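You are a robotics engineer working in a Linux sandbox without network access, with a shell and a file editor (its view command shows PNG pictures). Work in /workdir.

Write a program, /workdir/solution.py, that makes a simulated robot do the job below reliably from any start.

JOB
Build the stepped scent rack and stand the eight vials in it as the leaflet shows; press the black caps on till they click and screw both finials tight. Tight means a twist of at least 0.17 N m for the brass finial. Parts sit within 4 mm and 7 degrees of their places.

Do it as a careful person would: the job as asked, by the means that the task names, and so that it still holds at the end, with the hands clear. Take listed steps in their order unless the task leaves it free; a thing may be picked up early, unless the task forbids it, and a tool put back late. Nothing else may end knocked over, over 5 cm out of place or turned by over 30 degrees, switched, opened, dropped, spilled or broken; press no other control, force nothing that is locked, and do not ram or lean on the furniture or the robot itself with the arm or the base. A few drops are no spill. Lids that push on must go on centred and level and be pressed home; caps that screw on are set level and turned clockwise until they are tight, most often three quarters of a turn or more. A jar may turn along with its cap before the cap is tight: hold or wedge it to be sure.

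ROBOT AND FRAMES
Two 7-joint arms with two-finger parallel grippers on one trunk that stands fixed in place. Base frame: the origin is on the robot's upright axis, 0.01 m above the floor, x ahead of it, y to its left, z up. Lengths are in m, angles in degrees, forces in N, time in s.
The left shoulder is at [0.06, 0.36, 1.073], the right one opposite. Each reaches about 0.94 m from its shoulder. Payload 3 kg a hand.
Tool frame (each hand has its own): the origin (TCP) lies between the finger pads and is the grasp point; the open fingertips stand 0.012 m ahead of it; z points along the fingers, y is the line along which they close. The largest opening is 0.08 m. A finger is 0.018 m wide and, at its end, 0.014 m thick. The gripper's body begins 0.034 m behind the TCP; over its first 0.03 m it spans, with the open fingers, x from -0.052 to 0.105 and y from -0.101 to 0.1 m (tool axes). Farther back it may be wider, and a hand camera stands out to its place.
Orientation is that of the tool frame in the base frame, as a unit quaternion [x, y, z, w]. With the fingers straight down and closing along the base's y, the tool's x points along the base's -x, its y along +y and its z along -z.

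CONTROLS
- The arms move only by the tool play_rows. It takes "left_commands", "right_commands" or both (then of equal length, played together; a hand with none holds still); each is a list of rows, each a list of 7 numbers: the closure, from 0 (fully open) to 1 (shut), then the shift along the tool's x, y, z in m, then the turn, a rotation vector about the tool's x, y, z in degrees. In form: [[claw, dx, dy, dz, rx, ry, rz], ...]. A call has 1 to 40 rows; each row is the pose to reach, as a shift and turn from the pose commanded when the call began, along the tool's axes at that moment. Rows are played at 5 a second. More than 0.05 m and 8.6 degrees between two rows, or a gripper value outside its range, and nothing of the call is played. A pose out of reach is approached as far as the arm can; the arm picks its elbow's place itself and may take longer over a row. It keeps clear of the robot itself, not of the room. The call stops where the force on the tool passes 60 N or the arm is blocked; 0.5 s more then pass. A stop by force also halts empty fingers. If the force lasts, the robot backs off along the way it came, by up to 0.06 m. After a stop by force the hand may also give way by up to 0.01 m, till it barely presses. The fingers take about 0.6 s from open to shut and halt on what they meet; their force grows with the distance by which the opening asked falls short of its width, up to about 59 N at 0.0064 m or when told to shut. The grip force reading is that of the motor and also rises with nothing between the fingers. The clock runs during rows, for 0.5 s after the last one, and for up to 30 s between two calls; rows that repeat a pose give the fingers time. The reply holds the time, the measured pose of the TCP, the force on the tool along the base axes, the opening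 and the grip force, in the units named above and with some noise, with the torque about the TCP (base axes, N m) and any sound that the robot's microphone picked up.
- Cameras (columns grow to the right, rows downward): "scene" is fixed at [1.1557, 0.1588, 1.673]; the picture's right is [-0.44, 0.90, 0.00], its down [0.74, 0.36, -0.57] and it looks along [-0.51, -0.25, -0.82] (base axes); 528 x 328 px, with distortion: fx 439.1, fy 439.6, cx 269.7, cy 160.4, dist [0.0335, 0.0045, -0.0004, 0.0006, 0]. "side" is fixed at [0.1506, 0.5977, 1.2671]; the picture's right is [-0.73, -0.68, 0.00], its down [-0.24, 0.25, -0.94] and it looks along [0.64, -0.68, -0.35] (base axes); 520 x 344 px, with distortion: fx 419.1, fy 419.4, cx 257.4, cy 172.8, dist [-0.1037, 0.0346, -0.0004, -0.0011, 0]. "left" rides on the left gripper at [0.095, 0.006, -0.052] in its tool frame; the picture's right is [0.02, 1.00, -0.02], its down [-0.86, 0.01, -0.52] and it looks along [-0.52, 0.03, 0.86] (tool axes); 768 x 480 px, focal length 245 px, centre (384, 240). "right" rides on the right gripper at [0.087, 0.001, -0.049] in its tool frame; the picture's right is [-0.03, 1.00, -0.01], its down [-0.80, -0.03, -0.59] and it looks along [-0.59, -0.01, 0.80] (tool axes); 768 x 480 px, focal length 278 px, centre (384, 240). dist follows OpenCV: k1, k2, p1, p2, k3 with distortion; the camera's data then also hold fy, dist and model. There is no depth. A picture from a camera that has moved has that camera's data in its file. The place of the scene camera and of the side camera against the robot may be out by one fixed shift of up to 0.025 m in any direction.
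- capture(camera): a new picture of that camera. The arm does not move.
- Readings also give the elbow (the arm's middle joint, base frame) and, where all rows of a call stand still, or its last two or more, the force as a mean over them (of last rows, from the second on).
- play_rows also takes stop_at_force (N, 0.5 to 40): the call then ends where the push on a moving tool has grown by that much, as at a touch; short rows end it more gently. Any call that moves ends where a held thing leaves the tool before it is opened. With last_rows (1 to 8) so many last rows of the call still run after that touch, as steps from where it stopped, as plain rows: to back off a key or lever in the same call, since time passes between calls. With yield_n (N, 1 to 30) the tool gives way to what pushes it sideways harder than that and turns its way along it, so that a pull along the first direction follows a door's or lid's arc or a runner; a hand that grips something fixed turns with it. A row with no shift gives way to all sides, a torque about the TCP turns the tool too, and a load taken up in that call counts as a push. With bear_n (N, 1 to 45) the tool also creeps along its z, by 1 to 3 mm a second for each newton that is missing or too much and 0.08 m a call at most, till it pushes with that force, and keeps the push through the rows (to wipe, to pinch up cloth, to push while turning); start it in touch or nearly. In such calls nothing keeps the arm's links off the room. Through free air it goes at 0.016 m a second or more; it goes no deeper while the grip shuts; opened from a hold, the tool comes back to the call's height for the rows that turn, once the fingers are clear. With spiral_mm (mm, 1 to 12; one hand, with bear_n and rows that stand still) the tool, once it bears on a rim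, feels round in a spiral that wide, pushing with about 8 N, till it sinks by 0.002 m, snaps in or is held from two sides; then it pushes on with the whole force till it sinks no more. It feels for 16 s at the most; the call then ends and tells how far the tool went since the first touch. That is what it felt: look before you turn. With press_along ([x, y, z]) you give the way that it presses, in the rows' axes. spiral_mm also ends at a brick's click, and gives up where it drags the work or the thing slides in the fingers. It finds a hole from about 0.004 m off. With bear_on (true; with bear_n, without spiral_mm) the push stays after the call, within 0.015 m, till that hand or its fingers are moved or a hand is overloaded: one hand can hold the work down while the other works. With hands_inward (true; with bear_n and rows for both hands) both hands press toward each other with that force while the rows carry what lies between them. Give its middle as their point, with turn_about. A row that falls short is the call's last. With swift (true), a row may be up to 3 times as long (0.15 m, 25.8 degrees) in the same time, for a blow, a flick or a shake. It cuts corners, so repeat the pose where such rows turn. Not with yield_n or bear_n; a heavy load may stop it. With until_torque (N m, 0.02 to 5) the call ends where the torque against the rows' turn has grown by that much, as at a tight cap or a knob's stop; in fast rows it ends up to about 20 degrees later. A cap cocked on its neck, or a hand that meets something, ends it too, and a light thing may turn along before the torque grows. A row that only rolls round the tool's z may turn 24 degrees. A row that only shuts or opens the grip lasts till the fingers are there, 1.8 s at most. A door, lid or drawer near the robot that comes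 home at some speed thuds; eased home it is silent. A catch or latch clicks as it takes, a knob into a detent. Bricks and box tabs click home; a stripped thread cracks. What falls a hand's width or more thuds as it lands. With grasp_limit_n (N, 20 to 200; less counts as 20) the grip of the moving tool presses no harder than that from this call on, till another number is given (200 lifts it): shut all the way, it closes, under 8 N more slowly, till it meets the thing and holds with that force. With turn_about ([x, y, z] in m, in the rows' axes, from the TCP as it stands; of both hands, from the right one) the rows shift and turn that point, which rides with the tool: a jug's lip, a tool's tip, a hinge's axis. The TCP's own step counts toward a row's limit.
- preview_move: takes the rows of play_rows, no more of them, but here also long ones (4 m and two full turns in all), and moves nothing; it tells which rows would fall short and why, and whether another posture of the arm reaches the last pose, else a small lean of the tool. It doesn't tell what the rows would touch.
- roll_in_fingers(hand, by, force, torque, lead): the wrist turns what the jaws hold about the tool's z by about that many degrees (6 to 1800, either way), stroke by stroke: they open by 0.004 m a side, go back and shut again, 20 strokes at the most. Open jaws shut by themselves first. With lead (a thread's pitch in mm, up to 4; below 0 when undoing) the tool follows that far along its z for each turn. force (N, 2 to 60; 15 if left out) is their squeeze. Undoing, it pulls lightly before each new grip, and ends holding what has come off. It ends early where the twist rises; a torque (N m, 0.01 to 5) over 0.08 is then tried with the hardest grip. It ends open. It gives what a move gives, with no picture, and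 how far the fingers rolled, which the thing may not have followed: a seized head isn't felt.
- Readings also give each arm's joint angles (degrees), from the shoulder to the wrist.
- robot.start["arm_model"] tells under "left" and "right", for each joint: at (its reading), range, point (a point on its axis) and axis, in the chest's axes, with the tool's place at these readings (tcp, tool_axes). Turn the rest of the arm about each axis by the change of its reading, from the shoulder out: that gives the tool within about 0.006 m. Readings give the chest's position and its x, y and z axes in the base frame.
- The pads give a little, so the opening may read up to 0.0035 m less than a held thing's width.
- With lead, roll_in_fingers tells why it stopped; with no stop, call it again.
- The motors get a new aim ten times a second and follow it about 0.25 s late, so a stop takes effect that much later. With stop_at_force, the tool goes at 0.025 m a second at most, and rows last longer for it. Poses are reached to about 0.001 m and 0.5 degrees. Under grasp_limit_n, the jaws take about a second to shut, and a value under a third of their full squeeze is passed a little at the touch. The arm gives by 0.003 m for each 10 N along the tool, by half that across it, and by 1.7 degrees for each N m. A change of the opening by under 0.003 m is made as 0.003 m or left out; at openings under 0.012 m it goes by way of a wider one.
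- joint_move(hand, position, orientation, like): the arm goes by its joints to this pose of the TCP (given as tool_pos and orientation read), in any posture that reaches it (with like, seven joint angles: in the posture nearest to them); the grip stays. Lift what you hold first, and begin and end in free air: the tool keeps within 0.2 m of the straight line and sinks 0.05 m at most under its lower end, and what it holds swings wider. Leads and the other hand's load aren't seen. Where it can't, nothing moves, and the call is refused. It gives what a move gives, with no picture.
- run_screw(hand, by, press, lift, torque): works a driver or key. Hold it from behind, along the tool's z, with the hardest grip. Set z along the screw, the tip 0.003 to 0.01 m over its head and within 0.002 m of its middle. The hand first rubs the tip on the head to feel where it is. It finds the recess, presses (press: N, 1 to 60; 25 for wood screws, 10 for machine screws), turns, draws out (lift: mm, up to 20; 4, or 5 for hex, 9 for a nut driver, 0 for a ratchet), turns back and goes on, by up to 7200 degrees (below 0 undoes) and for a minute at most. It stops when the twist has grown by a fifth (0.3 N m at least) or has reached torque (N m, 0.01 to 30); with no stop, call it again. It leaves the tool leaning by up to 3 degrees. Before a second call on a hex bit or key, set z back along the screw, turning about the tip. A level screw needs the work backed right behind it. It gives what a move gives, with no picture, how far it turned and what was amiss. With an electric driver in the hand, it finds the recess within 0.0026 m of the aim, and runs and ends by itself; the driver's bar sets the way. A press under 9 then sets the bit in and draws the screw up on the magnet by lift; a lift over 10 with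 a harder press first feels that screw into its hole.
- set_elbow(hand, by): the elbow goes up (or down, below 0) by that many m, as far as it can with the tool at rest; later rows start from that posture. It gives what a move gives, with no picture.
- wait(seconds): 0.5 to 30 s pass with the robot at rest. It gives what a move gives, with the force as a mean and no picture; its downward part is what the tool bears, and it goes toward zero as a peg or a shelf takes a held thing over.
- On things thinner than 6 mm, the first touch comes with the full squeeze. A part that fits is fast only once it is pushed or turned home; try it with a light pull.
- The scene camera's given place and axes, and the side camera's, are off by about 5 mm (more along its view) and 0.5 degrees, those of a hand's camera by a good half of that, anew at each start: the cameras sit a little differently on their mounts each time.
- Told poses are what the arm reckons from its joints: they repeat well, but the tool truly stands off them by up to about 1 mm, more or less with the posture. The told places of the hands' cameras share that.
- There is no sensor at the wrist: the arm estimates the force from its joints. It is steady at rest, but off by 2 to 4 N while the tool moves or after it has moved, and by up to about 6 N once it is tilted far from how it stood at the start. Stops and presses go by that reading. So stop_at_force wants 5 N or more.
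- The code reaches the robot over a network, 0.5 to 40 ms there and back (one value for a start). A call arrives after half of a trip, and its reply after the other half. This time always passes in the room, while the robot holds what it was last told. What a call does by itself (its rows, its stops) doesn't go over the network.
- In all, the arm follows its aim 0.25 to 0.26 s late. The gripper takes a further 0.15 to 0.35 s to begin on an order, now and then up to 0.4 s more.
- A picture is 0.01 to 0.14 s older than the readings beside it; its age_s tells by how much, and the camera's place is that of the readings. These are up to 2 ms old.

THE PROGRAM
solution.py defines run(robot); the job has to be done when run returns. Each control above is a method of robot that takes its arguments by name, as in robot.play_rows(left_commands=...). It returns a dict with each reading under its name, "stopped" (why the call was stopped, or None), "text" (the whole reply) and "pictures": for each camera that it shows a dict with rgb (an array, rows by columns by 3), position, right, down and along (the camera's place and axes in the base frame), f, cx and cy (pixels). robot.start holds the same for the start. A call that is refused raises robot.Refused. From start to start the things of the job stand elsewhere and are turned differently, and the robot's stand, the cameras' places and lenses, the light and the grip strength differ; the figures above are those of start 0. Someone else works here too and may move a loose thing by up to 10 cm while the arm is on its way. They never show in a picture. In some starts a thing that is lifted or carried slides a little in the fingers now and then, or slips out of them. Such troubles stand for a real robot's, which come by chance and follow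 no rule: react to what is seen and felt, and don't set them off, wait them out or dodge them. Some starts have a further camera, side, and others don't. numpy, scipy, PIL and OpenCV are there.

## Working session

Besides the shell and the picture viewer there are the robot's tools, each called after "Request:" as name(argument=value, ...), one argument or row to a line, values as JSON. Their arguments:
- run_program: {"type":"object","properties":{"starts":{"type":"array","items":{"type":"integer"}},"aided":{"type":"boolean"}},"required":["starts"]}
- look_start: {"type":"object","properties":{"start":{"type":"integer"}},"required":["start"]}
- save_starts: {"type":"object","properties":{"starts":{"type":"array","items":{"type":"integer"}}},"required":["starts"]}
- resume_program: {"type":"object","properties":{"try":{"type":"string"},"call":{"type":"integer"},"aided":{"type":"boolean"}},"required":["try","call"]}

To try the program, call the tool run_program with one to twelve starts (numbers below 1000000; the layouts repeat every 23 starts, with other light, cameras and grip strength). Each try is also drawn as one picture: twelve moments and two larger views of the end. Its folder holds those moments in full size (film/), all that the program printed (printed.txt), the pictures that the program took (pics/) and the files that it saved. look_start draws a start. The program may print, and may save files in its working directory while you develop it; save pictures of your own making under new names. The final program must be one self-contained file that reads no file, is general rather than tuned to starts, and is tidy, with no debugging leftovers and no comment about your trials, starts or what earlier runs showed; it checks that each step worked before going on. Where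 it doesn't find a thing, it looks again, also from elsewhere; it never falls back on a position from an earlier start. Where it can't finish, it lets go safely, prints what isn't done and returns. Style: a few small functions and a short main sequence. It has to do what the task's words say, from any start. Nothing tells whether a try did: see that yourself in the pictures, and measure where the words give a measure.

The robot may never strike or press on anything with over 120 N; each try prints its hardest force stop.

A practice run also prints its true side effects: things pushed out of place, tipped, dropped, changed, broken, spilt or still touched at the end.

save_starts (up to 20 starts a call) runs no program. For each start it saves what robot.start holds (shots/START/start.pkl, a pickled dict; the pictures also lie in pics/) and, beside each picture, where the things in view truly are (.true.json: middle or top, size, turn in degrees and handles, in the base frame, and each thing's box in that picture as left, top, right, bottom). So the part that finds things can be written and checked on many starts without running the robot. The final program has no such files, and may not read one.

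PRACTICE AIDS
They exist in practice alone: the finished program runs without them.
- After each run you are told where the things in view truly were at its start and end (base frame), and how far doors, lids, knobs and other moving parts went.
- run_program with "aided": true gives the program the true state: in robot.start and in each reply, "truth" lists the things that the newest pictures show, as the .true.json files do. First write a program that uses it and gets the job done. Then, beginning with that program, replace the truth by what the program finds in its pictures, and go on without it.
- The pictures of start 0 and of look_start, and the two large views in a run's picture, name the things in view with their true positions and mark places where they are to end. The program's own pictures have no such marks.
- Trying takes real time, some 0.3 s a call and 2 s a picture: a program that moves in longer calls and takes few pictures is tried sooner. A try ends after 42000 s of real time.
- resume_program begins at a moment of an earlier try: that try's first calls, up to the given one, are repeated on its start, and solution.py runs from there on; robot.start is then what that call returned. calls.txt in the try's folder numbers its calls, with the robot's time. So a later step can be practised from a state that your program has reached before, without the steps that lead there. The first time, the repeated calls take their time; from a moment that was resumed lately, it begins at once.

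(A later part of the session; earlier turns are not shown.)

```bash
cd /workdir; wc -l dev/[a-z]_*.py; cat dev/g_job.py
```

```text
  102 dev/a_geometry.py
  200 dev/b_shapes.py
  218 dev/c_vision.py
  238 dev/d_search.py
  117 dev/e_arm.py
  210 dev/f_plan.py
  479 dev/g_job.py
 1564 total
# ---------------------------------------------------------------- looking

KIT = [*((kind, "maple") for kind in RAILS), *[("side", "oak")] * 2, *(("vial", colour) for colour in VIAL_TINTS),
       *[("cap", "black")] * 4, *[("finial", "brass")] * 2]
VIEWS = {"right": [((-0.10, -0.27, 0.20), 0, -10), ((-0.05, -0.17, 0.20), -70, -15), ((0.01, -0.15, 0.15), 0, 22),
                   ((-0.12, -0.06, 0.19), 0, -15), ((-0.10, 0.02, 0.20), 75, -5)],
         "left": [((-0.11, 0.17, 0.20), 0, -12), ((-0.07, 0.19, 0.21), 70, -15), ((-0.11, 0.31, 0.19), 0, -10),
                  ((-0.05, 0.30, 0.20), -85, -10), ((-0.04, 0.20, 0.21), -160, -20)]}


def find_base(arms):
    base, pictures = Part("base", "walnut", np.eye(4), 0.96), []
    grounds = [plane(np.arange(0.4, 1.1, 0.008), np.arange(-0.7, 0.7, 0.008), z) for z in np.arange(0.75, 0.92, 0.02)]
    for arm in arms:
        arm.move(arm.home)
    for arm in arms:
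        for x, y, z, yaw, lean in ((0.62, 0.38, 1.15, -10, -5), (0.70, 0.2, 1.17, 0, -15), (0.66, 0.02, 1.15, 10, -5)):
            arm.move(tool_at((x, y * arm.sign, z), yaw * arm.sign, lean))
            pictures.append(arm.picture())
        arm.eye.grey = np.log(12 + np.percentile([p.rgb[::8, ::8] for p in pictures[-3:]], 97, (0, 1, 2))) - 0.82
        if search(base, pictures, grounds) > 0.68:
            return base
        arm.move(arm.home)
    raise Trouble("the base is not seen")


def overview(bench, swerve):
    """Pictures of the whole mat from both hands, which also calibrate their cameras."""
    felt, pictures = apply(bench.mat.pose, plane(np.linspace(-0.13, -0.08, 8), np.linspace(-0.16, 0.32, 40))), []
    for arm in bench.arms:
        own = [picture_from(bench, arm, bench.mat.pose @ tool_at(place + swerve * 2 * MM * X, yaw + swerve, lean))
               for place, yaw, lean in VIEWS[arm.name]]
        calibrate(arm.eye, own)
        greys = [picture.sample(picture.project(felt))[picture.frames(felt)] for picture in own]
        arm.eye.grey = np.log(12 + np.median(np.concatenate(greys), 0))
        pictures += own
    return pictures


def find_rack(bench, pictures):
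    """Places the rack anew; if it has been pushed far, its top rail or else its base tells where to."""
    top, play = [part for part in bench.rack if part.kind in ("base", *RAILS)][-1], play_of((8, 8, 1), (0, 0, 4))
    if fit(bench.rack, pictures, play, bench.parts) < 0.5:
        found, ground = copy.copy(top), bench.grounds(top, 4 * MM)[0] * (1, 1, 0) + top.pose[2, 3] * Z
        if search(found, pictures, [ground], bench.loose) > 0.45:
            turn = wrapped(2 * (yaw_of(found.pose) - yaw_of(top.pose))) / 2
            push = pose_at(found.middle, turn) @ pose_at(-top.middle)
            note("PUSHED", found, 1, top)
            for part in bench.rack:
                part.pose = push @ part.pose
    note("rack", bench.base, fit(bench.rack, pictures, play, bench.parts))


def take_stock(bench, swerve=0):
    """Finds the rack and all loose parts: where they were last seen, or else anywhere on the bench."""
    pictures, base = overview(bench, swerve), bench.base
    if len(bench.rack) > 1:
        find_rack(bench, pictures)
    elif settle(base, pictures, ()) < 0.5:
        note("BASE", base, search(base, pictures, bench.grounds(base, 6 * MM)))
    if not swerve:
        bench.lay_out()
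    lost = [part for part in bench.loose if not part.pose[2, 3] or confirm(part, pictures, bench.parts) < 0.55]
    for part in lost:
        part.pose, part.shape = NOWHERE, shape_of(part.kind, base.shape.scale)
    for part in lost:
        support = search(part, pictures, bench.grounds(part), bench.parts)
        note("found", part, support)
        if support < SURE and part.kind in WELLS:
            find_tumbled(part, pictures, bench.parts, bench.mat, bench.leaflet)
    rails, vials = ([part for part in bench.loose if part.kind.endswith(kind)] for kind in ("rail", "vial"))
    if len(rails) > 1:
        sort_rails(rails, pictures)
    if len(vials) > 4:
        sort_colours(vials, pictures, bench.parts)


def learn_order(bench):
    """Looks at the leaflet from near by, and from other sides if need be."""
    for yaw, lean in ((0, 22), (-20, 28), (20, 16)):
        with contextlib.suppress(Trouble):
            view = bench.mat.pose @ tool_at((0.01, -0.15, 0.15), yaw, lean)
            return read_leaflet(copy.copy(bench.leaflet), picture_from(bench, bench.arms[0], view))
    raise Trouble("the leaflet cannot be read")


def park(bench, arm):
    if not near(arm.aim, arm.home, 0.02, 10):
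        arm.move(arm.above(max(0, bench.mat.pose[2, 3] + 0.25 - arm.aim[2, 3])))
        with contextlib.suppress(Trouble):
            arm.move(arm.home)
        arm.unwind()


def clear_above(bench, arm, pose, room):
    while bench.clearance(arm, arm.within_reach(pose)) < room:
        pose = shifted(pose, 5 * MM * Z)
    return arm.within_reach(pose)


def travel(bench, arm, pose, width=OPEN):
    """Parks the other hand and takes this one by the lowest clear way to a pose, or as near above it as is clear."""
    for other in bench.arms:
        if other is not arm:
            park(bench, other)
    start, goal = (clear_above(bench, arm, end, 3 * MM if arm.load else 0.01) for end in (arm.aim, pose))
    if not arm.load and arm.width != width:
        arm.move(start)
        arm.grip(width)
    room = min(0.02, *(bench.clearance(arm, end) - 2 * MM for end in (start, goal)))
    lowest = max(start[2, 3], goal[2, 3])
    for height in (None, *np.arange(lowest, lowest + 0.21, 0.03)):
        tops = [arm.within_reach(shifted(end, Z * (height - end[2, 3]))) for end in (start, goal) if height]
        if all(bench.clearance(arm, each) > room for each in arm.way([start, *tops, goal], 0.02)):
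            break
    arm.move(start, *tops, goal)


def picture_from(bench, arm, view):
    travel(bench, arm, view)
    return arm.picture()


def look(bench, arm, pose, height):
    """Two pictures from above a tool pose, one from each side."""
    views = [shifted(pose, height * Z + aside * pose[:3, 1]) for aside in (-0.035, 0.035)]
    return [picture_from(bench, arm, view) for view in sorted(views, key=lambda view: length((view - arm.aim)[:3, 3]))]


def find_again(bench, part, pictures):
    """Places a part anew from close pictures."""
    before=part.moved(part.pose)
    support, least = confirm(part, pictures, bench.parts), {"cap": 0.66, "finial": 0.58}.get(part.kind, 0.5)
    note("settled", part, support, before)
    if support < least + 0.1:
        elsewhere = copy.copy(part)
        better = search(elsewhere, pictures, bench.grounds(part), [other for other in bench.parts if other is not part])
        note("sought", elsewhere, better, before)
        support, part.pose = max((support, part.pose), (better - 0.03, elsewhere.pose), key=first_of)
    if support < least:
        part.pose = NOWHERE
        raise Trouble("it is not seen")


class Seat:
    """Where a part goes: down by a depth from one or two mouths, each a spot on a part of the rack."""

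    def __init__(self, depth, *mouths):
        self.mouths, self.depth = mouths, depth * mouths[0][0].shape.size

    def pose(self, bench, pictures=()):
        mouths, everything = [], bench.parts
        if pictures:
            support = fit(bench.rack, pictures, play_of((2, 2, 0.7), (0, 0, 1)), everything)
            note("rack", bench.base, support)
            if support < 0.35:
                raise Trouble("the rack is not where it was")
        for part, spot in self.mouths:
            local, others = part.moved(part.pose), [other for other in everything if other is not part]
            if pictures:
                radius = 0.062 if part is bench.base else 0.025
                support = fit([local], pictures, play_of((1, 1, 0.3)), others, part.at(*spot)[:3, 3], radius)
                note("mouth", local, support, part)
            mouths.append(local.at(*spot)[:3, 3])
        x, y, _ = mouths[-1] - mouths[0]
        yaw = math.degrees(math.atan2(-x, y)) if y else yaw_of(bench.base.pose)
        return pose_at(np.mean(mouths, 0) - self.depth * Z, yaw)


def sits(part, goal, proud):
    """Whether the part sits level at the goal, or proud of it by no more than is allowed."""
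    x, y, z = part.middle - part.moved(goal).middle
    return math.hypot(x, y) < 3 * MM and -5 * MM < z < proud + 2 * MM and tilt_of(part.pose) < 6


def check_seated(bench, arm, part, seat, proud):
    pictures = look(bench, arm, arm.aim, 0.02)
    goal = seat.pose(bench, pictures)
    support = settle(part, pictures, bench.parts)
    note("placed", part, support, part.moved(goal))
    if support < 0.45 or not sits(part, goal, proud):
        raise Trouble("it does not sit in its place")
    part.pose = shifted(goal, (part.middle - goal[:3, 3]) * (1, 1, 0)) if part.kind == "finial" else goal


# ---------------------------------------------------------------- handling

HOPS = [np.zeros(3)] + [pose_at(yaw=yaw)[:3, 0] * radius * MM for radius, yaws in (
    (1.1, (0, 180, 90, 270)), (1.7, (45, 225, 135, 315)), (2.3, (0, 180))) for yaw in yaws]
PROUD = {"cap": 2 * MM, "finial": 6.1 * MM}  # how far above its seat a part rests before it is fastened
PRESS = 53.0  # N, the most that a cap is pressed with
TIGHT, FIRM = 0.19, 0.3  # N m; the twist is read with noise, so low readings count only as a mean of three


def lower(arm, pose, slack, hops):
    """Lowers the tool to a pose by touch; where it is caught early, it hops aside and tries again."""
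    for index, hop in enumerate(hops):
        if index:
            arm.move(shifted(arm.aim, 2 * MM * Z), shifted(pose, hop + Z * (arm.aim[2, 3] - pose[2, 3] + 2 * MM)))
        reply = arm.feel(shifted(pose, hop), step=3 * MM)
        note("lower", index, (arm.pose - pose)[:3, 3] / MM, reply)
        if arm.pose[2, 3] - pose[2, 3] < slack:
            return True
    return False


def approach(bench, part, goal):
    """Plans a carry and brings the hand over the part, till a close look bears the plan out."""
    for turn in range(6):
        plan, before = plan_carry(bench, part, goal), part.pose
        note("plan", plan, part)
        find_again(bench, part, look(bench, plan.arm, part.pose @ plan.pick @ plan.grasp.pose, 0.055))
        if plan.arm.is_wound() and turn < 2:
            note("WOUND", plan.arm.name, np.round(plan.arm.joints))
            park(bench, plan.arm)
        elif near(before, part.pose, 5 * MM, 8):
            return plan
    raise Trouble("it does not stay in one place")


def reach_round(bench, arm, grasp, tool):
    """Lowers the open fingers round a part."""
    travel(bench, arm, shifted(tool, 0.03 * Z), grasp.opening)
    arm.move(shifted(tool, 0.03 * Z))
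    if not lower(arm, tool, 2.5 * MM, HOPS[:5]):
        raise Trouble("the fingers do not get round it")


def check_grip(arm, grasp):
    if not -4 * MM < arm.opening - grasp.width < 1.5 * MM:
        raise Trouble("the fingers do not hold it")


def pick(bench, part, plan):
    arm, grasp, tool = plan.arm, plan.grasp, part.pose @ plan.pick @ plan.grasp.pose
    reach_round(bench, arm, grasp, tool)
    arm.grip(0, 30 if part.kind == "vial" else 200)
    note("grip", round(arm.opening / MM, 1), round(grasp.width / MM, 1))
    check_grip(arm, grasp)
    x, _, z = (inverse(arm.pose) @ tool)[:3, 3]
    arm.load, part.held, part.taken = part, pose_at((x, 0, z)) @ inverse(grasp.pose), part.pose @ plan.pick
    arm.move(arm.above(0.03))


def feel_load(part, picture):
    """Corrects how the part lies in the fingers, in case it has slid."""
    view, kept, slid = copy.copy(picture), part.moved(part.held), part.moved(part.held)
    view.told, view.tool = view.eye.mount, np.eye(4)
    support = fit([kept], [view], play_of((0.15, 0.7, 0.5), 0.2), around=np.zeros(3))
    note("held", kept, support, part.moved(part.held))
    better = [fit([slid], [view], play_of((1.5, 1, 4), (0.5, 7, 0.5)), around=np.zeros(3)) for _ in range(2)][-1]
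    before, after = (view.project(apply(pose, part.shape.skin)) for pose in (part.held, slid.pose))
    has_slid = better > support + 0.02 and length(after - before).mean() > 3
    if has_slid: note("slid", slid, better, part.moved(part.held))
    part.held = slid.pose if has_slid else kept.pose
    picture.load = part.moved(picture.tool @ part.held)


def hover(bench, arm, place, depth=0.0):
    """Brings the load over a place; returns a picture of both."""
    picture = picture_from(bench, arm, shifted(place @ inverse(arm.load.held), (depth + 0.022) * Z))
    feel_load(arm.load, picture)
    return picture


def feel_pin(arm):
    """The tool's height when the finial in it stands on top of the pin below, beside its hole."""
    over = arm.aim
    beside = over @ pose_at(3.5 * MM * Y)
    arm.move(beside)
    arm.feel(shifted(beside, -9 * MM * Z), step=3 * MM)
    height = arm.pose[2, 3]
    arm.move(beside, over)
    return height


def set_down(arm, place, depth=0.0):
    """Lowers the load to a place that lies a depth under its mouth; returns whether it got there."""
    tool, proud = place @ inverse(arm.load.held), PROUD.get(arm.load.kind, 0)
    arm.move(shifted(tool, (depth + 0.018) * Z), shifted(tool, (depth + 4 * MM) * Z))
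    if depth and arm.load.kind == "finial":  # it sinks by too little to go by a height that was only seen
        tool[2, 3] = feel_pin(arm) - depth
        note("pin", (tool - place @ inverse(arm.load.held))[2, 3] / MM)
    slack = min(proud + 4 * MM, (proud + depth) / 2) if depth else 4 * MM
    return lower(arm, shifted(tool, -3 * MM * Z), 3 * MM + slack, HOPS if depth else HOPS[:1])


def release(arm, room=0.008):
    if arm.load:
        arm.load.pose, arm.load = arm.pose @ arm.load.held, None
    arm.grip(min(OPEN, arm.opening + room))
    arm.move(arm.above(0.035))


def put_back(bench, arm):
    """Sets what a hand still holds down where it was taken from."""
    for unwind in (False, True):
        with contextlib.suppress(Trouble):
            if arm.load:
                arm.move(arm.above(0.03))
                if unwind:
                    park(bench, arm)
                hover(bench, arm, arm.load.taken)
                set_down(arm, arm.load.taken)
            return


def free_hands(bench):
    """Empties and parks the hands after a failed step."""
    for arm in bench.arms:
        put_back(bench, arm)
        with contextlib.suppress(Trouble):
            if arm.width == 0 and arm.opening > 3 * MM:
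                release(arm)
            park(bench, arm)


def insert(bench, arm, seat, turn):
    """Puts the load into its seat, looking anew whenever it does not go in."""
    for _ in range(3):
        picture = hover(bench, arm, seat.pose(bench) @ turn, seat.depth)
        if set_down(arm, seat.pose(bench, [picture]) @ turn, seat.depth):
            return
        arm.move(arm.above(0.02))
    raise Trouble("it does not go into its place")


def press_home(arm, cap):
    """Presses on a cap with the shut fingertips, straight down and harder and harder, till it clicks."""
    tip = np.clip(20 * -arm.aim[2, 0], -6, 6) * MM * X + 12 * MM * Z
    tool = rigid(arm.aim[:3, :3], cap.at(z=15)[:3, 3]) @ pose_at(-tip)
    arm.grip(0)
    arm.move(shifted(tool, 4 * MM * Z))
    free = arm.force
    arm.feel(shifted(tool, -8 * MM * Z))
    touch = arm.aim
    note("top", (arm.pose - tool)[:3, 3] / MM)
    for _ in range(12):
        if not arm.clicked:
            step = np.clip((arm.force - free - PRESS * Z) * (0.12, 0.12, 0.35), -5, 5) * MM
            arm.play([shifted(arm.aim, share * step) for share in (0.5, 1, 1, 1)], grasp_limit_n=200)
            note("press", round((arm.force - free)[2]), arm.force - free, (arm.pose - tool)[:3, 3] / MM, (arm.aim - tool)[:3, 3] / MM, "snap" * arm.clicked)
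    arm.move(touch, shifted(touch, 0.02 * Z))


def carry(bench, part, seat):
    """Takes the part to its seat, by way of free spots where one grasp will not do; returns the hand."""
    for _ in range(5):
        goal = seat.pose(bench)
        plan = approach(bench, part, goal)
        if sits(part, goal, PROUD.get(part.kind, 0)):
            return plan.arm
        pick(bench, part, plan)
        if plan.relay:
            hover(bench, plan.arm, plan.place)
            set_down(plan.arm, plan.place)
        else:
            insert(bench, plan.arm, seat, inverse(goal) @ plan.place)
        release(plan.arm, plan.grasp.opening - plan.arm.opening)
        if not plan.relay:
            return plan.arm
    raise Trouble("no hand gets it to its place")


def turn_once(arm, grasp, stroke, wanted):
    """One stroke, bearing down so that the rack stays; returns the steps turned and the twist held at the end."""
    free, done, low = arm.twist, len(stroke) - 1, [shifted(pose, -3 * MM * Z) for pose in stroke]
    arm.grip(0)
    check_grip(arm, grasp)
    arm.play(low[:1], grasp_limit_n=200)
    if arm.play(low[1:], until_torque=wanted + 0.03)["stopped"]:
        done = int(np.argmin([length(turn_of(inverse(pose) @ arm.pose)) for pose in stroke]))
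        for done in range(done + 1, min(done + 6, len(stroke))):
            arm.play(low[done - 1:done + 1], grasp_limit_n=200)
            if arm.twist - free > wanted + 0.06:
                break
    held = arm.twist
    arm.grip(grasp.opening)
    return done, held - arm.twist


def screw_tight(bench, part):
    """Turns a finial that sits on its pin, stroke by stroke, till it holds against the twist asked for."""
    arm, grasp, stroke = plan_stroke(bench, part)
    note("stroke", arm.name, len(stroke), round(yaw_of(stroke[0])), round(180 - tilt_of(stroke[0])))
    reach_round(bench, arm, grasp, stroke[0])
    turned, twists = 0, [0, 0, 0]
    while turned < 9 * 360:
        tight = np.mean(twists[-3:]) > TIGHT
        steps, held = turn_once(arm, grasp, stroke, FIRM if tight else TIGHT)
        turned += max(steps, 4) * STROKE_STEP
        if steps < len(stroke) - 1 or held > 0.1: note("twist", turned, steps, round(held, 2), "torque")
        if tight or held > FIRM + 0.05:
            print(f"{part.name}: tight at {max(held, *twists[-3:]):.2f} N m")
            arm.move(arm.above(0.035))
            return arm
        arm.play(stroke[steps::-1])
        twists.append(held)
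    raise Trouble("it does not get tight")


# ---------------------------------------------------------------- the job

def put_in(bench, part, seat):
    check_seated(bench, carry(bench, part, seat), part, seat, PROUD.get(part.kind, 0))


def press_on(bench, part, seat):
    """Puts on a cap; one that has clicked is never taken up again, as the rack would come with it."""
    if not any(arm.clicked for arm in bench.arms):
        arm = carry(bench, part, seat)
        press_home(arm, part)
        if not arm.clicked:
            raise Trouble("it does not click")


def tighten(bench, part, seat):
    check_seated(bench, screw_tight(bench, part), part, seat, -0.5 * MM)


def persist(step, bench, part, seat):
    """Does a step; where it fails, frees the hands, looks over the whole bench and tries another way."""
    for swerve in (0, 12, -12, 20, -6):
        try:
            if swerve:
                take_stock(bench, swerve)
            return step(bench, part, seat)
        except Trouble as trouble:
            why = f"{part.name}: {trouble}"
            note("TROUBLE", why)
            print(why)
            bench.failed += bench.planned
            free_hands(bench)
    raise Trouble(why)


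def mount(bench, kind, seat, colour=None):
    """Fits the handiest loose part of that kind into the seat."""
    choice = [part for part in bench.loose if part.kind == kind and colour in (None, part.colour)]
    part = min(choice, key=lambda part: carries(bench, part, [seat.pose(bench)], 2)[0].cost)
    note("==", part.name)
    for arm in bench.arms:
        arm.clicked = False
    persist(press_on if kind == "cap" else put_in, bench, part, seat)
    bench.loose.remove(part)
    bench.rack.append(part)
    if kind == "finial":
        persist(tighten, bench, part, seat)
    part.pose = seat.pose(bench)
    return part


def build(bench, colours):
    sides = [mount(bench, "side", Seat(BASE_TOP - SLOT_FLOOR, (bench.base, (0, y, BASE_TOP)))) for y in (-SPAN, SPAN)]
    pins = [[(side, (x, 0, top + PIN)) for side in sides] for x, top in STEPS]
    rails = [mount(bench, RAILS[step], Seat(PIN, *pins[step])) for step in (0, 1)]
    for pin in pins[0] + pins[1]:
        mount(bench, "cap", Seat(PIN - RAIL_TOP, pin))
    rails.append(mount(bench, RAILS[2], Seat(PIN, *pins[2])))
    for pin in pins[2]:
        mount(bench, "finial", Seat(PIN - RAIL_TOP, pin))
    wells = [(rail, (0, y, RAIL_TOP)) for rail in rails for y in WELLS[rail.kind]]
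    for well, colour in sorted(zip(wells, colours), key=lambda each: -rails.index(each[0][0])):
        mount(bench, "vial", Seat(RAIL_TOP - WELL_FLOOR, well), colour)


def run(robot):
    arms = [Arm(robot, "right"), Arm(robot, "left")]
    loose = [Part(kind, colour, NOWHERE, 1.0) for kind, colour in KIT]
    try:
        bench = Bench(arms, find_base(arms), loose)
        watch(bench)
        take_stock(bench)
        build(bench, learn_order(bench))
        free_hands(bench)
        note("DONE")
        print("Done: the rack is built and the vials stand in it.")
    except Trouble as trouble:
        print(f"Not done: {trouble}. Not fitted: {', '.join(part.name for part in loose)}.")
```

```bash
cd /workdir; cat dev/a_geometry.py dev/b_shapes.py dev/f_plan.py
```

```text
"""Builds the stepped scent rack and stands the vials in it as the leaflet shows.

The hand cameras find each part by colour and place it by fitting its outline.
Grasps are chosen for reach and clearance, and each step is checked before the next.
"""
import collections
import contextlib
import copy
import functools
import itertools
import math
import operator
import re

import cv2
import numpy as np
from scipy.optimize import least_squares, linear_sum_assignment
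from scipy.spatial.transform import Rotation

MM = 0.001
X, Y, Z = np.eye(3)
NOWHERE = np.eye(4)  # the pose of a part that has yet to be found
first_of = operator.itemgetter(0)


class Trouble(Exception):
    """A step did not work."""


# ---------------------------------------------------------------- poses (4 x 4)

def rigid(axes=np.eye(3), place=(0, 0, 0)):
    result = np.eye(4)
    result[:3, :3], result[:3, 3] = axes, place
    return result


def pose_at(place=(0, 0, 0), yaw=0.0, pitch=0.0, roll=0.0):
    (a, b, c), (d, e, f) = (trig(np.radians([yaw, pitch, roll])) for trig in (np.cos, np.sin))
    return rigid([[a * b, a * e * f - d * c, a * e * c + d * f],
                  [d * b, d * e * f + a * c, d * e * c - a * f],
                  [-e, b * f, b * c]], place)


def tool_at(place, yaw=0.0, lean=0.0):
    """Fingers down, the camera facing along yaw; a positive lean points the fingers that way."""
    return pose_at(place, yaw, 180 - lean)


def inverse(pose):
    return rigid(pose[:3, :3].T, -pose[:3, 3] @ pose[:3, :3])


def apply(pose, points):
    return np.asarray(points) @ pose[:3, :3].T + pose[:3, 3]


def shifted(pose, by):
    return rigid(pose[:3, :3], pose[:3, 3] + by)


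def twist(step):
    return rigid(Rotation.from_rotvec(step[3:6]).as_matrix(), step[:3])


def turn_of(pose):
    return Rotation.from_matrix(pose[:3, :3]).as_rotvec(degrees=True)


def near(first, second, distance, angle):
    step = inverse(first) @ second
    return length(step[:3, 3]) < distance and length(turn_of(step)) < angle


def yaw_of(pose):
    return math.degrees(math.atan2(-pose[0, 1], pose[1, 1]))


def tilt_of(pose):
    return math.degrees(math.acos(np.clip(pose[2, 2], -1, 1)))


def wrapped(angle):
    return (angle + 180) % 360 - 180


def length(vectors):
    return np.linalg.norm(vectors, axis=-1)


def unit(vectors):
    return vectors / (length(vectors)[..., None] + 1e-12)


def grid(*axes):
    return np.stack(np.meshgrid(*axes, indexing="ij"), -1)


def plane(xs, ys, height=0.0):
    return grid(xs, ys, [height])[:, :, 0]


# ---------------------------------------------------------------- shapes (given in mm)

class Shape:
    """A solid of blocks and turned pieces, with the edges that a camera sees of it."""

    def __init__(self, scale=1.0, spacing=4.0):
        self.scale, self.size, self.spacing = scale, scale * MM, spacing
        self.boxes, self.round = np.zeros((0, 2, 3)), np.zeros(0, bool)
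        self.creases = np.zeros((0, 4, 3))  # point, tangent and the normals of both faces
        self.flanks = np.zeros((0, 6))  # point on the axis, radius and the profile's slope

    def solid(self, low, high, is_round=False):
        self.boxes = np.concatenate([self.boxes, np.sort([[low, high]], 1) * self.size])
        self.round = np.append(self.round, is_round)
        return self

    def crease(self, points, tangent, first, second):
        rows = np.stack(np.broadcast_arrays(points * self.size, tangent, first, second), 1)
        self.creases = np.concatenate([self.creases, rows])
        return self

    def line(self, start, end, first=Z, second=Z):
        along = np.subtract(end, start)
        count = max(6, round(length(along) / self.spacing))
        return self.crease(start + np.outer((np.arange(count) + 0.5) / count, along), unit(along), first, second)

    def frame(self, x, y, centre):
        corners = np.array([(-x, -y, 0), (x, -y, 0), (x, y, 0), (-x, y, 0)]) + centre
        for start, end in zip(corners, np.roll(corners, 1, 0)):
            self.line(start, end)
        return self

    def ring(self, centre, radius, first=(0, 1), second=(0, 1)):
        angles = np.linspace(0, 2 * np.pi, int(10 + 2 * radius), endpoint=False)
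        out = np.outer(np.cos(angles), X) + np.outer(np.sin(angles), Y)
        return self.crease(centre + radius * out, np.cross(Z, out), *(r * out + z * Z for r, z in (first, second)))

    def block(self, low, high):
        ends, axes = np.array([low, high], float), np.eye(3)
        for along, i, j in itertools.product(range(3), (0, 1), (0, 1)):
            a, b = (along + 1) % 3, (along + 2) % 3
            corner = ends[i, a] * axes[a] + ends[j, b] * axes[b]
            self.line(*(corner + np.outer(ends[:, along], axes[along])), (2 * i - 1) * axes[a], (2 * j - 1) * axes[b])
        self.solid(low, high)
        seams = (self.distances(self.creases[:, 0]) < 1e-5).sum(1) > 1
        self.creases = self.creases[~seams]
        return self

    def turned(self, profile, rims=(), x=0.0):
        """A piece turned about z from (radius, height) corners; rims names the sharp ones."""
        profile = np.array(profile, float)
        slopes = unit(np.diff(profile, axis=0))
        for start, end, slope in zip(profile, profile[1:], slopes):
            count = max(1, round(length(end - start) / 2))
            for radius, z in start + np.outer((np.arange(count) + 0.5) / count, end - start):
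                self.flanks = np.vstack([self.flanks, [*np.array([x, 0, z, radius]) * self.size, *slope]])
            radius = (start[0] + end[0]) / 2
            if end[1] > start[1]:
                self.solid((x - radius, -radius, start[1]), (x + radius, radius, end[1]), True)
        normals = [(0, -1), *((dz, -dr) for dr, dz in slopes), (0, 1)]
        for i in rims:
            self.ring((x, 0, profile[i, 1]), profile[i, 0], normals[i], normals[i + 1])
        return self

    def bounds(self):
        return np.array([self.boxes[:, 0].min(0), self.boxes[:, 1].max(0)])

    def distances(self, points):
        """Signed distance from each point to each solid."""
        half = (self.boxes[:, 1] - self.boxes[:, 0]) / 2
        offset = abs(points[:, None] - self.boxes.mean(1))
        offset[:, self.round, 0] = length(offset[:, self.round, :2])
        offset[:, self.round, 1] = 0
        return length(np.maximum(offset - half, 0)) + np.minimum((offset - half).max(2), 0)

    def skin(self):
        """Points spread over the surface."""
        points = []
        for (low, high), is_round in zip(self.boxes, self.round):
            step = 3 * MM + min(high - low) / 10
            cube = grid(*(np.linspace(-1, 1, 2 + int(span / step)) for span in high - low)).reshape(-1, 3)
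            cube = cube[abs(cube).max(1) == 1]
            if is_round:
                cube[:, :2] = unit(cube[:, :2]) * abs(cube[:, :2]).max(1, keepdims=True)
            points.append((low + high + cube * (high - low)) / 2)
        return np.concatenate(points)

    def hides(self, points, eye, margin):
        """Which points have a solid, grown by the margin, between them and the eye."""
        half = np.maximum((self.boxes[:, 1] - self.boxes[:, 0]) / 2 + margin, 0)
        ray, offset = (eye - points + 1e-12)[:, None], self.boxes.mean(1) - points[:, None]
        middle, spread, flat = offset / ray, half / abs(ray), length(ray[..., :2])
        closest = (offset * ray)[..., :2].sum(2) / flat ** 2
        chord = np.sqrt(np.maximum(half[:, 0] ** 2 - length(offset[..., :2]) ** 2 + (closest * flat) ** 2, 0)) / flat
        middle[:, self.round, :2], spread[:, self.round, :2] = closest[:, self.round, None], chord[:, self.round, None]
        return (np.maximum((middle - spread).max(2), 0) < np.minimum((middle + spread).min(2), 0.7)).any(1)

    def outline(self, eye):
        """Points and tangents of the edges seen from the eye."""
        facing = np.einsum("nkj,nj->nk", self.creases[:, 2:], eye - self.creases[:, 0]).max(1) > 0
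        points, tangents = [self.creases[facing, 0]], [self.creases[facing, 1]]
        view, (radius, dr, dz) = eye - self.flanks[:, :3], self.flanks[:, 3:].T
        cosine = (radius * dz + view[:, 2] * dr) / (length(view[:, :2]) * dz + 1e-12)
        seen = abs(cosine) < 0.9
        for sign in (-1, 1):
            angle = np.arctan2(view[:, 1], view[:, 0]) + sign * np.arccos(np.clip(cosine, -1, 1))
            out = np.outer(np.cos(angle), X) + np.outer(np.sin(angle), Y)
            points.append((self.flanks[:, :3] + radius[:, None] * out)[seen])
            tangents.append((dr[:, None] * out + np.outer(dz, Z))[seen])
        points, tangents = np.concatenate(points), np.concatenate(tangents)
        clear = ~self.hides(points, eye, -0.3 * MM)
        return points[clear], tangents[clear]


SPAN = 90.0  # from the middle of the rack to a side
BASE_TOP, SLOT_FLOOR = 18.0, 6.0
STEPS = ((-40.0, 27.5), (0.0, 55.7), (40.0, 84.0))  # place of the pin and height of the step, front to back
PIN = 23.3
RAIL_TOP, WELL_FLOOR = 14.0, 4.0
WELLS = {"three well rail": (-48.0, 0.0, 48.0), "two well rail": (-28.0, 28.0)}
RAILS = ("three well rail", "three well rail", "two well rail")


def base_shape(scale):
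    shape = Shape(scale).block((-71.7, -109.8, 1.4), (71.7, 109.8, BASE_TOP))
    shape.creases = shape.creases[shape.creases[:, 0, 0] < 71 * shape.size]  # the back edge merges with the leaflet's
    for y in (-SPAN, SPAN):
        shape.frame(61, 5.9, (0, y, BASE_TOP))
    return shape


def side_shape(scale):
    shape = Shape(scale)
    for x, top in STEPS:
        shape.block((max(x - 20, -59.7), -4.9, 0), (min(x + 20, 59.7), 4.9, top))
    for x, top in STEPS:
        shape.turned([(2.9, top), (2.9, top + PIN - 1.6), (1.9, top + PIN)], (0, 2), x)
    return shape


def rail_shape(scale, wells):
    shape = Shape(scale).block((-18.5, -105, 0), (18.5, 105, RAIL_TOP))
    for y in wells:
        shape.ring((0, y, RAIL_TOP), 12.6)
    for y in (-SPAN, SPAN):
        shape.ring((0, y, RAIL_TOP), 3.5).ring((0, y, 0), 3.5, (0, -1), (0, -1))
    return shape


def mat_shape(scale):
    """The table and the mat with its battens, from where the base lies at first."""
    shape = Shape(scale).solid((-400, -900, -40), (600, 900, -8.4)).solid((-155, -369.5, -40), (78.5, 369.5, 0))
    shape.frame(116.75, 369.5, (-38.25, 0, 0))
    for y in (-316, -186):
        shape.solid((-142, y - 4.5, -9), (67, y + 4.5, 7))
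    for y in (151.5, 168.5, 203.5, 220.5):
        shape.solid((-42, y - 2.5, -9), (42, y + 2.5, 12))
    return shape.solid((90, -900, -9), (600, -260, 85)).solid((160, 160, -9), (600, 900, 90))  # room for other things


def leaflet_shape(scale):
    """The leaflet, from the middle of its drawing of the rack from above."""
    shape = Shape(scale).solid((-110, -220, -200), (620, 710, 0)).frame(71.7, 109.8, (0, 0, 0))
    for (x, _), kind in zip(STEPS, RAILS):
        for y in WELLS[kind]:
            shape.ring((x, y, 0), 12.6)
    return shape


def shape_of(kind, scale):
    if kind in WELLS:
        return rail_shape(scale, WELLS[kind])
    if kind == "cap":
        return Shape(scale).turned([(7.9, 0), (7.9, 12), (5, 14.4), (2, 15)], (0, 1))
    if kind == "finial":
        profile = [(7, 0), (7, 3.2), (12.5, 3.2), (12.5, 13.2), (6.7, 13.2), (7.3, 17), (6.1, 20), (1, 26.4)]
        return Shape(scale).turned(profile, (0, 2, 3)).ring((0, 0, 0), 2.9, (0, -1), (0, -1))
    if kind == "vial":
        return Shape(scale).turned([(11.9, 1.3), (11.9, 33), (10.3, 36), (8.2, 39), (6, 39.6), (6, 51.8)], (0, 5))
    return {"base": base_shape, "side": side_shape, "mat": mat_shape, "leaflet": leaflet_shape}[kind](scale)


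@functools.lru_cache(None)
def hand_shape(opening):
    """The gripper in its tool frame; its edges are those of the fingers that its camera sees."""
    shape, gap = Shape(spacing=1.0), opening / MM / 2
    for s in (-1, 1):
        for x, inner, outer, back, end in ((9, 0, 14, -6, 12), (10.5, 4, 19, -12, -6),
                                           (10.5, 4, 23, -18, -12), (10.5, 0, 26.5, -34, -18)):
            shape.solid((-x, s * (gap + inner), back), (x, s * (gap + outer), end))
        for (y0, z0), (y1, z1) in (((8.8, -5), (8.8, 8)), ((8, 9), (0, 9)), ((14, -5), (14, 8)),
                                   ((16, -7), (25.4, -21))):
            shape.line((9, s * (gap + y0), z0), (9, s * (gap + y1), z1), X, X)
    shape.solid((-22, -102, -60), (22, 102, -34)).solid((-32, -104, -126), (32, 104, -60))
    shape.solid((-53, -20, -100), (-30, 20, -54)).solid((-48, -48, -250), (48, 48, -100), True)
    return shape.solid((72, -22, -90), (116, 22, -46)).solid((30, -12, -105), (72, 12, -68))


# ---------------------------------------------------------------- planning

STROKE_STEP = 7.5  # degrees
LEANS = (6, 12, 18, 25, 32, 40, 48, 65, 90, 110, 135, 160, 180)
Grasp = collections.namedtuple("Grasp", "pose width opening cost")
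Plan = collections.namedtuple("Plan", "cost arm grasp pick place relay", defaults=[None] * 5)


class Bench:
    """The hands, the parts as last seen, the fixed things round them, and the tool poses that did not work."""

    def __init__(self, arms, base, loose):
        self.arms, self.base, self.rack, self.loose = arms, base, [base], loose
        self.planned, self.failed = [], []
        self.lay_out()

    def lay_out(self):
        self.mat = Part("mat", "grey", self.base.pose, self.base.shape.scale)
        self.leaflet = Part("leaflet", "white", self.base.pose @ pose_at((0.104, -0.166, 0.036), 0, -60), 0.475)

    @property
    def parts(self):
        return self.rack + self.loose

    def grounds(self, part, cell=3 * MM):
        """A grid of points at which the part may rest: on the table, the mat or the rack."""
        points = apply(self.mat.pose, plane(np.arange(-0.21, 0.17, cell), np.arange(-0.47, 0.47, cell)))
        points[..., 2] += 7 * MM * (part.kind in WELLS) - np.clip(self.mat.gaps(points), 0, 1)
        for under in self.rack:
            top = points * (1, 1, 0) + Z * (under.pose[2, 3] + under.shape.bounds[1, 2] - MM)
            if under is not part and under.kind in ("base", *RAILS):
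                points = np.where(under.gaps(top)[..., None] < 0, top, points)
        return [points]

    def gaps(self, points, but=None, most=0.03):
        """The least distance from the points to each thing, the mat first."""
        points = np.ascontiguousarray(points.T)
        box = points.min(1) - most, points.max(1) + most
        things = self.mat, self.leaflet, *self.parts
        return np.array([thing.gap(points, box, most) for thing in things if thing is not but])

    def clearance(self, arm, pose):
        """The least distance to anything else from the hand with its load, or from the empty hand at any opening."""
        if arm.load:
            points = [hand_shape(round(arm.opening, 3)).skin[::2], apply(arm.load.held, arm.load.shape.skin)]
        else:
            points = [hand_shape(OPEN * third / 3).skin[third::4] for third in range(4)]
        return self.gaps(apply(pose, np.concatenate(points)), arm.load).min()

    def crowding(self, part, pose, grasp):
        """The cost of how near the hand comes to other things when it holds the part at that pose."""
        hand = hand_shape(grasp.opening).skin
        points = apply(pose @ grasp.pose, hand)
        fingers = self.gaps(points[hand[:, 2] > -0.03], part, 4 * MM) / (4 * MM)
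        fingers[0] = self.mat.gaps(points[hand[:, 2] > -0.01] + 2 * MM * Z).min() / (4 * MM)
        body = self.gaps(points[hand[:, 2] <= -0.03], part, 9 * MM) / (9 * MM)
        repeats = sum(abs(tool - pose @ grasp.pose).sum(0) @ (1, 1, 1, 100) < 1 for tool in self.failed)
        return (np.maximum(1 - fingers, 0) ** 4 * 12 + np.maximum(1 - body, 0) ** 4 * 40).sum() + 4 * repeats


def holds_of(part):
    """Where the fingertips may go on a part (mm): spot, heading, width held, room to spare, most lean and cost."""
    if part.kind in WELLS:
        wells, room = WELLS[part.kind], 25.2 - 14 / part.shape.scale
        edges = [((0, y, 1), 90, 37, 10, 180, 3 + y / 90) for y in (0, 30, 60, 90) if tilt_of(part.pose) > 50]
        return edges + [((0, (a + b) / 2, 6), 0, b - a - 25.2, room, 40, 0) for a, b in zip(wells, wells[1:])]
    if part.kind == "side":
        faces = [((x, 0, 67), yaw, 10, room, 40, abs(x - 30) / 15 + 5 / room)
                 for x in (30, 54) for yaw in (0, 180) for room in (10, 3.5)]
        edges = [((28.4, y, 66 - abs(y)), yaw, 62.6, 10, 110, 5 + abs(y)) for y in (0, -5, 5) for yaw in (90, 270)]
        return faces + edges
    levels = {"cap": [(2.5, 15.8, 0), (6, 15.8, 4)], "finial": [(3.5, 25, 0), (7, 25, 4)],
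              "vial": [(21, 23.8, 0), (41, 12, 1.5)]}[part.kind]
    return [((x, 0, z), 0, width, room, 135, cost + 5 / room + abs(x))
            for z, width, cost in levels for x, room in ((0, 10), (0, 5), (-4, 6), (4, 6))]


def grasps_of(part, holds):
    """The holds at every lean at which the pads cover enough of the part and the gripper's body stays off it."""
    part = part.moved(np.eye(4))
    for spot, yaw, width, room, most, cost in holds:
        width, opening = width * part.shape.size, round((width + room) * part.shape.size, 4)
        pad, hand = grid(np.arange(-8, 9) * MM, [width / 2], np.arange(-6, 11) * MM), hand_shape(opening).skin
        body = hand[(hand[:, 2] < -0.0335) & (abs(hand[:, 0]) > 0.011)]
        for lean in [0] + [sign * angle for angle in LEANS for sign in (-1, 1) if angle <= most]:
            tips = 5 * math.cos(math.radians(lean)) + 9 * abs(math.sin(math.radians(lean)))
            pose = tool_at(np.multiply(spot, part.shape.size) + tips * MM * Z, yaw, lean) @ pose_at(-7 * MM * Z)
            if (part.gaps(apply(pose, pad)) < 0.35 * MM).sum() > 16 and part.gaps(apply(pose, body)).min() > MM:
                yield Grasp(pose, width, opening, cost)


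def turns_of(part, pose):
    """The turns that leave a part as it is."""
    if part.kind in ROUND:
        return [pose_at(yaw=yaw + math.degrees(math.atan2(pose[2, 1], pose[2, 0]))) for yaw in range(0, 360, 15)]
    return [pose_at(yaw=yaw) for yaw in range(0, 360, 180 if part.kind in WELLS else 360)]


def strain(arm, tool):
    """The cost of a tool pose for an arm."""
    lean, yaw, (x, y, _) = 180 - tilt_of(tool), yaw_of(tool), tool[:3, 3] - arm.shoulder
    if lean > 52:
        return math.inf
    spare, wrist, bend = arm.posture(tool)
    spare = min(spare, arm.posture(shifted(tool, 0.03 * Z))[0])
    if spare < 0 or abs(wrist) > 156 or bend < -27:
        return math.inf
    backwards = abs(wrapped(yaw - math.degrees(math.atan2(y, x)) + 168 * arm.sign)) < 35
    return (lean / 18) ** 2 + backwards * lean / 5 + (wrist / 130) ** 4 + (yaw / 180) ** 2 + math.exp(-spare / 0.01)


def best_turn(bench, arm, part, pose, grasp, bound, slant=False):
    """The cheapest of the equal ways to hold the part at a pose, or at a slant from which it rocks into it."""
    best, turns = (math.inf, None), turns_of(part, pose)
    if slant and tilt_of(pose) < 5:
        turns = [turn @ pose_at(2.5 * MM * Z, 0, math.copysign(17, grasp.pose[0, 2])) for turn in turns]
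    for cost, turn in sorted(((strain(arm, pose @ turn @ grasp.pose), turn) for turn in turns), key=first_of):
        if cost < min(bound, best[0]):
            best = min(best, (cost + bench.crowding(part, pose @ turn, grasp), turn), key=first_of)
    return best


def carries(bench, part, goals, weight):
    """For each goal, the cheapest way to take the part there in one grasp."""
    plans, slant = [Plan(math.inf)] * len(goals), part.kind in ROUND and tilt_of(part.pose) > 45
    for grasp in sorted(grasps_of(part, holds_of(part)), key=lambda grasp: grasp.cost - tilt_of(grasp.pose) / 18):
        for arm in bench.arms:
            first, turn = best_turn(bench, arm, part, part.pose, grasp, min(40, max(plan.cost for plan in plans)))
            for index, goal in enumerate(goals):
                bound = (min(60, plans[index].cost) - first - grasp.cost) / weight
                if bound > 0:
                    second, place = best_turn(bench, arm, part, goal, grasp, bound, slant)
                    if second < bound:
                        plans[index] = Plan(first + grasp.cost + weight * second, arm, grasp, turn, goal @ place)
    return plans


def free_spots(bench, part, resting):
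    """Some poses at which the part could rest in that way, apart from everything else."""
    if part.kind == "side" and tilt_of(resting) > 45:
        yield bench.base.at(-15, 45, BASE_TOP) @ resting
    height = 10 if part.kind in WELLS and abs(resting[2, 2]) > 0.5 else 3  # a rail may lie on the battens
    for y in (-300, -200, -100, 0, 100, 200, 300):
        poses = [bench.mat.at(x, y + dy, height) @ resting for x in range(-125, 30, 25) for dy in (-33, 0, 33)]
        rooms = [bench.gaps(apply(pose, part.shape.skin[::3]), part) for pose in poses]
        rooms = [min(gaps[1:]) * (gaps[0] > 2 * MM) - 0.01 * pose[0, 3] for gaps, pose in zip(rooms, poses)]
        if max(rooms) > 4 * MM:
            yield shifted(poses[np.argmax(rooms)], -3 * MM * Z)


def rests_between(part):
    """How a part may be set down for a new grasp, and at what cost; an overturned rail is righted over its end."""
    rests, (_, end, top) = [(np.eye(4), 7)], part.shape.bounds[1]
    if part.kind in WELLS and tilt_of(part.pose) > 100:
        rests += [(pose_at(end * Z, roll=90), 7), (pose_at(top * Z, pitch=180), 7)]
    elif part.kind not in ROUND:
        rests += [(pose_at(yaw=yaw), 20) for yaw in (-90, 90)]
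    for pose in itertools.chain(*rest_poses(part)):
        if pose[0, 2] < -0.999 and tilt_of(part.pose) > 45:  # lying with its top toward the robot
            rests += [(shifted(pose, 0.05 * X), 20)] * (part.kind in ROUND)  # what rolls is kept from the edge
            rests.append((pose, 28))
    return rests


def best_carry(bench, part, goal, relays=None):
    """The best way to the goal, or to a free spot from which another grasp leads on."""
    direct = part.kind == "side" or tilt_of(part.pose) < (5 if part.kind in ROUND else 50)
    best = carries(bench, part, [goal], 2)[0] if direct else Plan(math.inf)
    for resting, detour in rests_between(part)[:relays]:
        spots = list(free_spots(bench, part, resting)) if best.cost > detour + 3 else []
        plans = carries(bench, part, spots, 1) if spots else []
        for plan, spot in sorted(zip(plans, spots), key=lambda each: each[0].cost):
            if plan.cost + detour < best.cost:
                here, part.pose = part.pose, spot
                rest, part.pose = best_carry(bench, part, goal, round(tilt_of(spot) / 90)).cost, here
                best = min(best, plan._replace(cost=plan.cost + detour + rest, relay=True), key=first_of)
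    return best


def plan_carry(bench, part, goal):
    plan = best_carry(bench, part, goal)
    if plan.arm is None:
        part.pose = NOWHERE  # it may have been seen wrongly, so it is sought afresh
        raise Trouble("no hand can get at it")
    bench.planned = [pose @ plan.grasp.pose for pose in (part.pose @ plan.pick, plan.place)]
    return plan


def plan_stroke(bench, part):
    """The hand, the grasp and the tool poses of the longest clockwise stroke round a seated finial."""
    options = []
    for grasp, arm in itertools.product(grasps_of(part, holds_of(part)[:1]), bench.arms):
        poses = [part.pose @ pose_at(yaw=-STROKE_STEP * step) for step in range(48)]
        clear = [strain(arm, pose @ grasp.pose) < 9 and arm.posture(pose @ grasp.pose)[0] > 0.012 for pose in poses]
        handicap = (180 - tilt_of(grasp.pose)) / 8
        if min(sum(clear), 26) - handicap > max((option[0] for option in options), default=0):
            clear = [good and bench.crowding(part, pose, grasp) < 2 for good, pose in zip(clear, poses)]
            for good, steps in itertools.groupby(range(96), lambda step: clear[step % 48]):
                steps = list(steps)
                steps = steps[max(0, len(steps) // 2 - 13):][:26]
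                stroke = [shifted(poses[step % 48] @ grasp.pose, Z * (steps[0] - step) * MM / 48) for step in steps]
                if good and len(steps) > 5:
                    options.append((len(steps) - handicap, arm, grasp, stroke))
    if not options:
        raise Trouble("no hand can turn it")
    _, arm, grasp, stroke = max(options, key=first_of)
    bench.planned = stroke[:1]
    return arm, grasp, stroke
```

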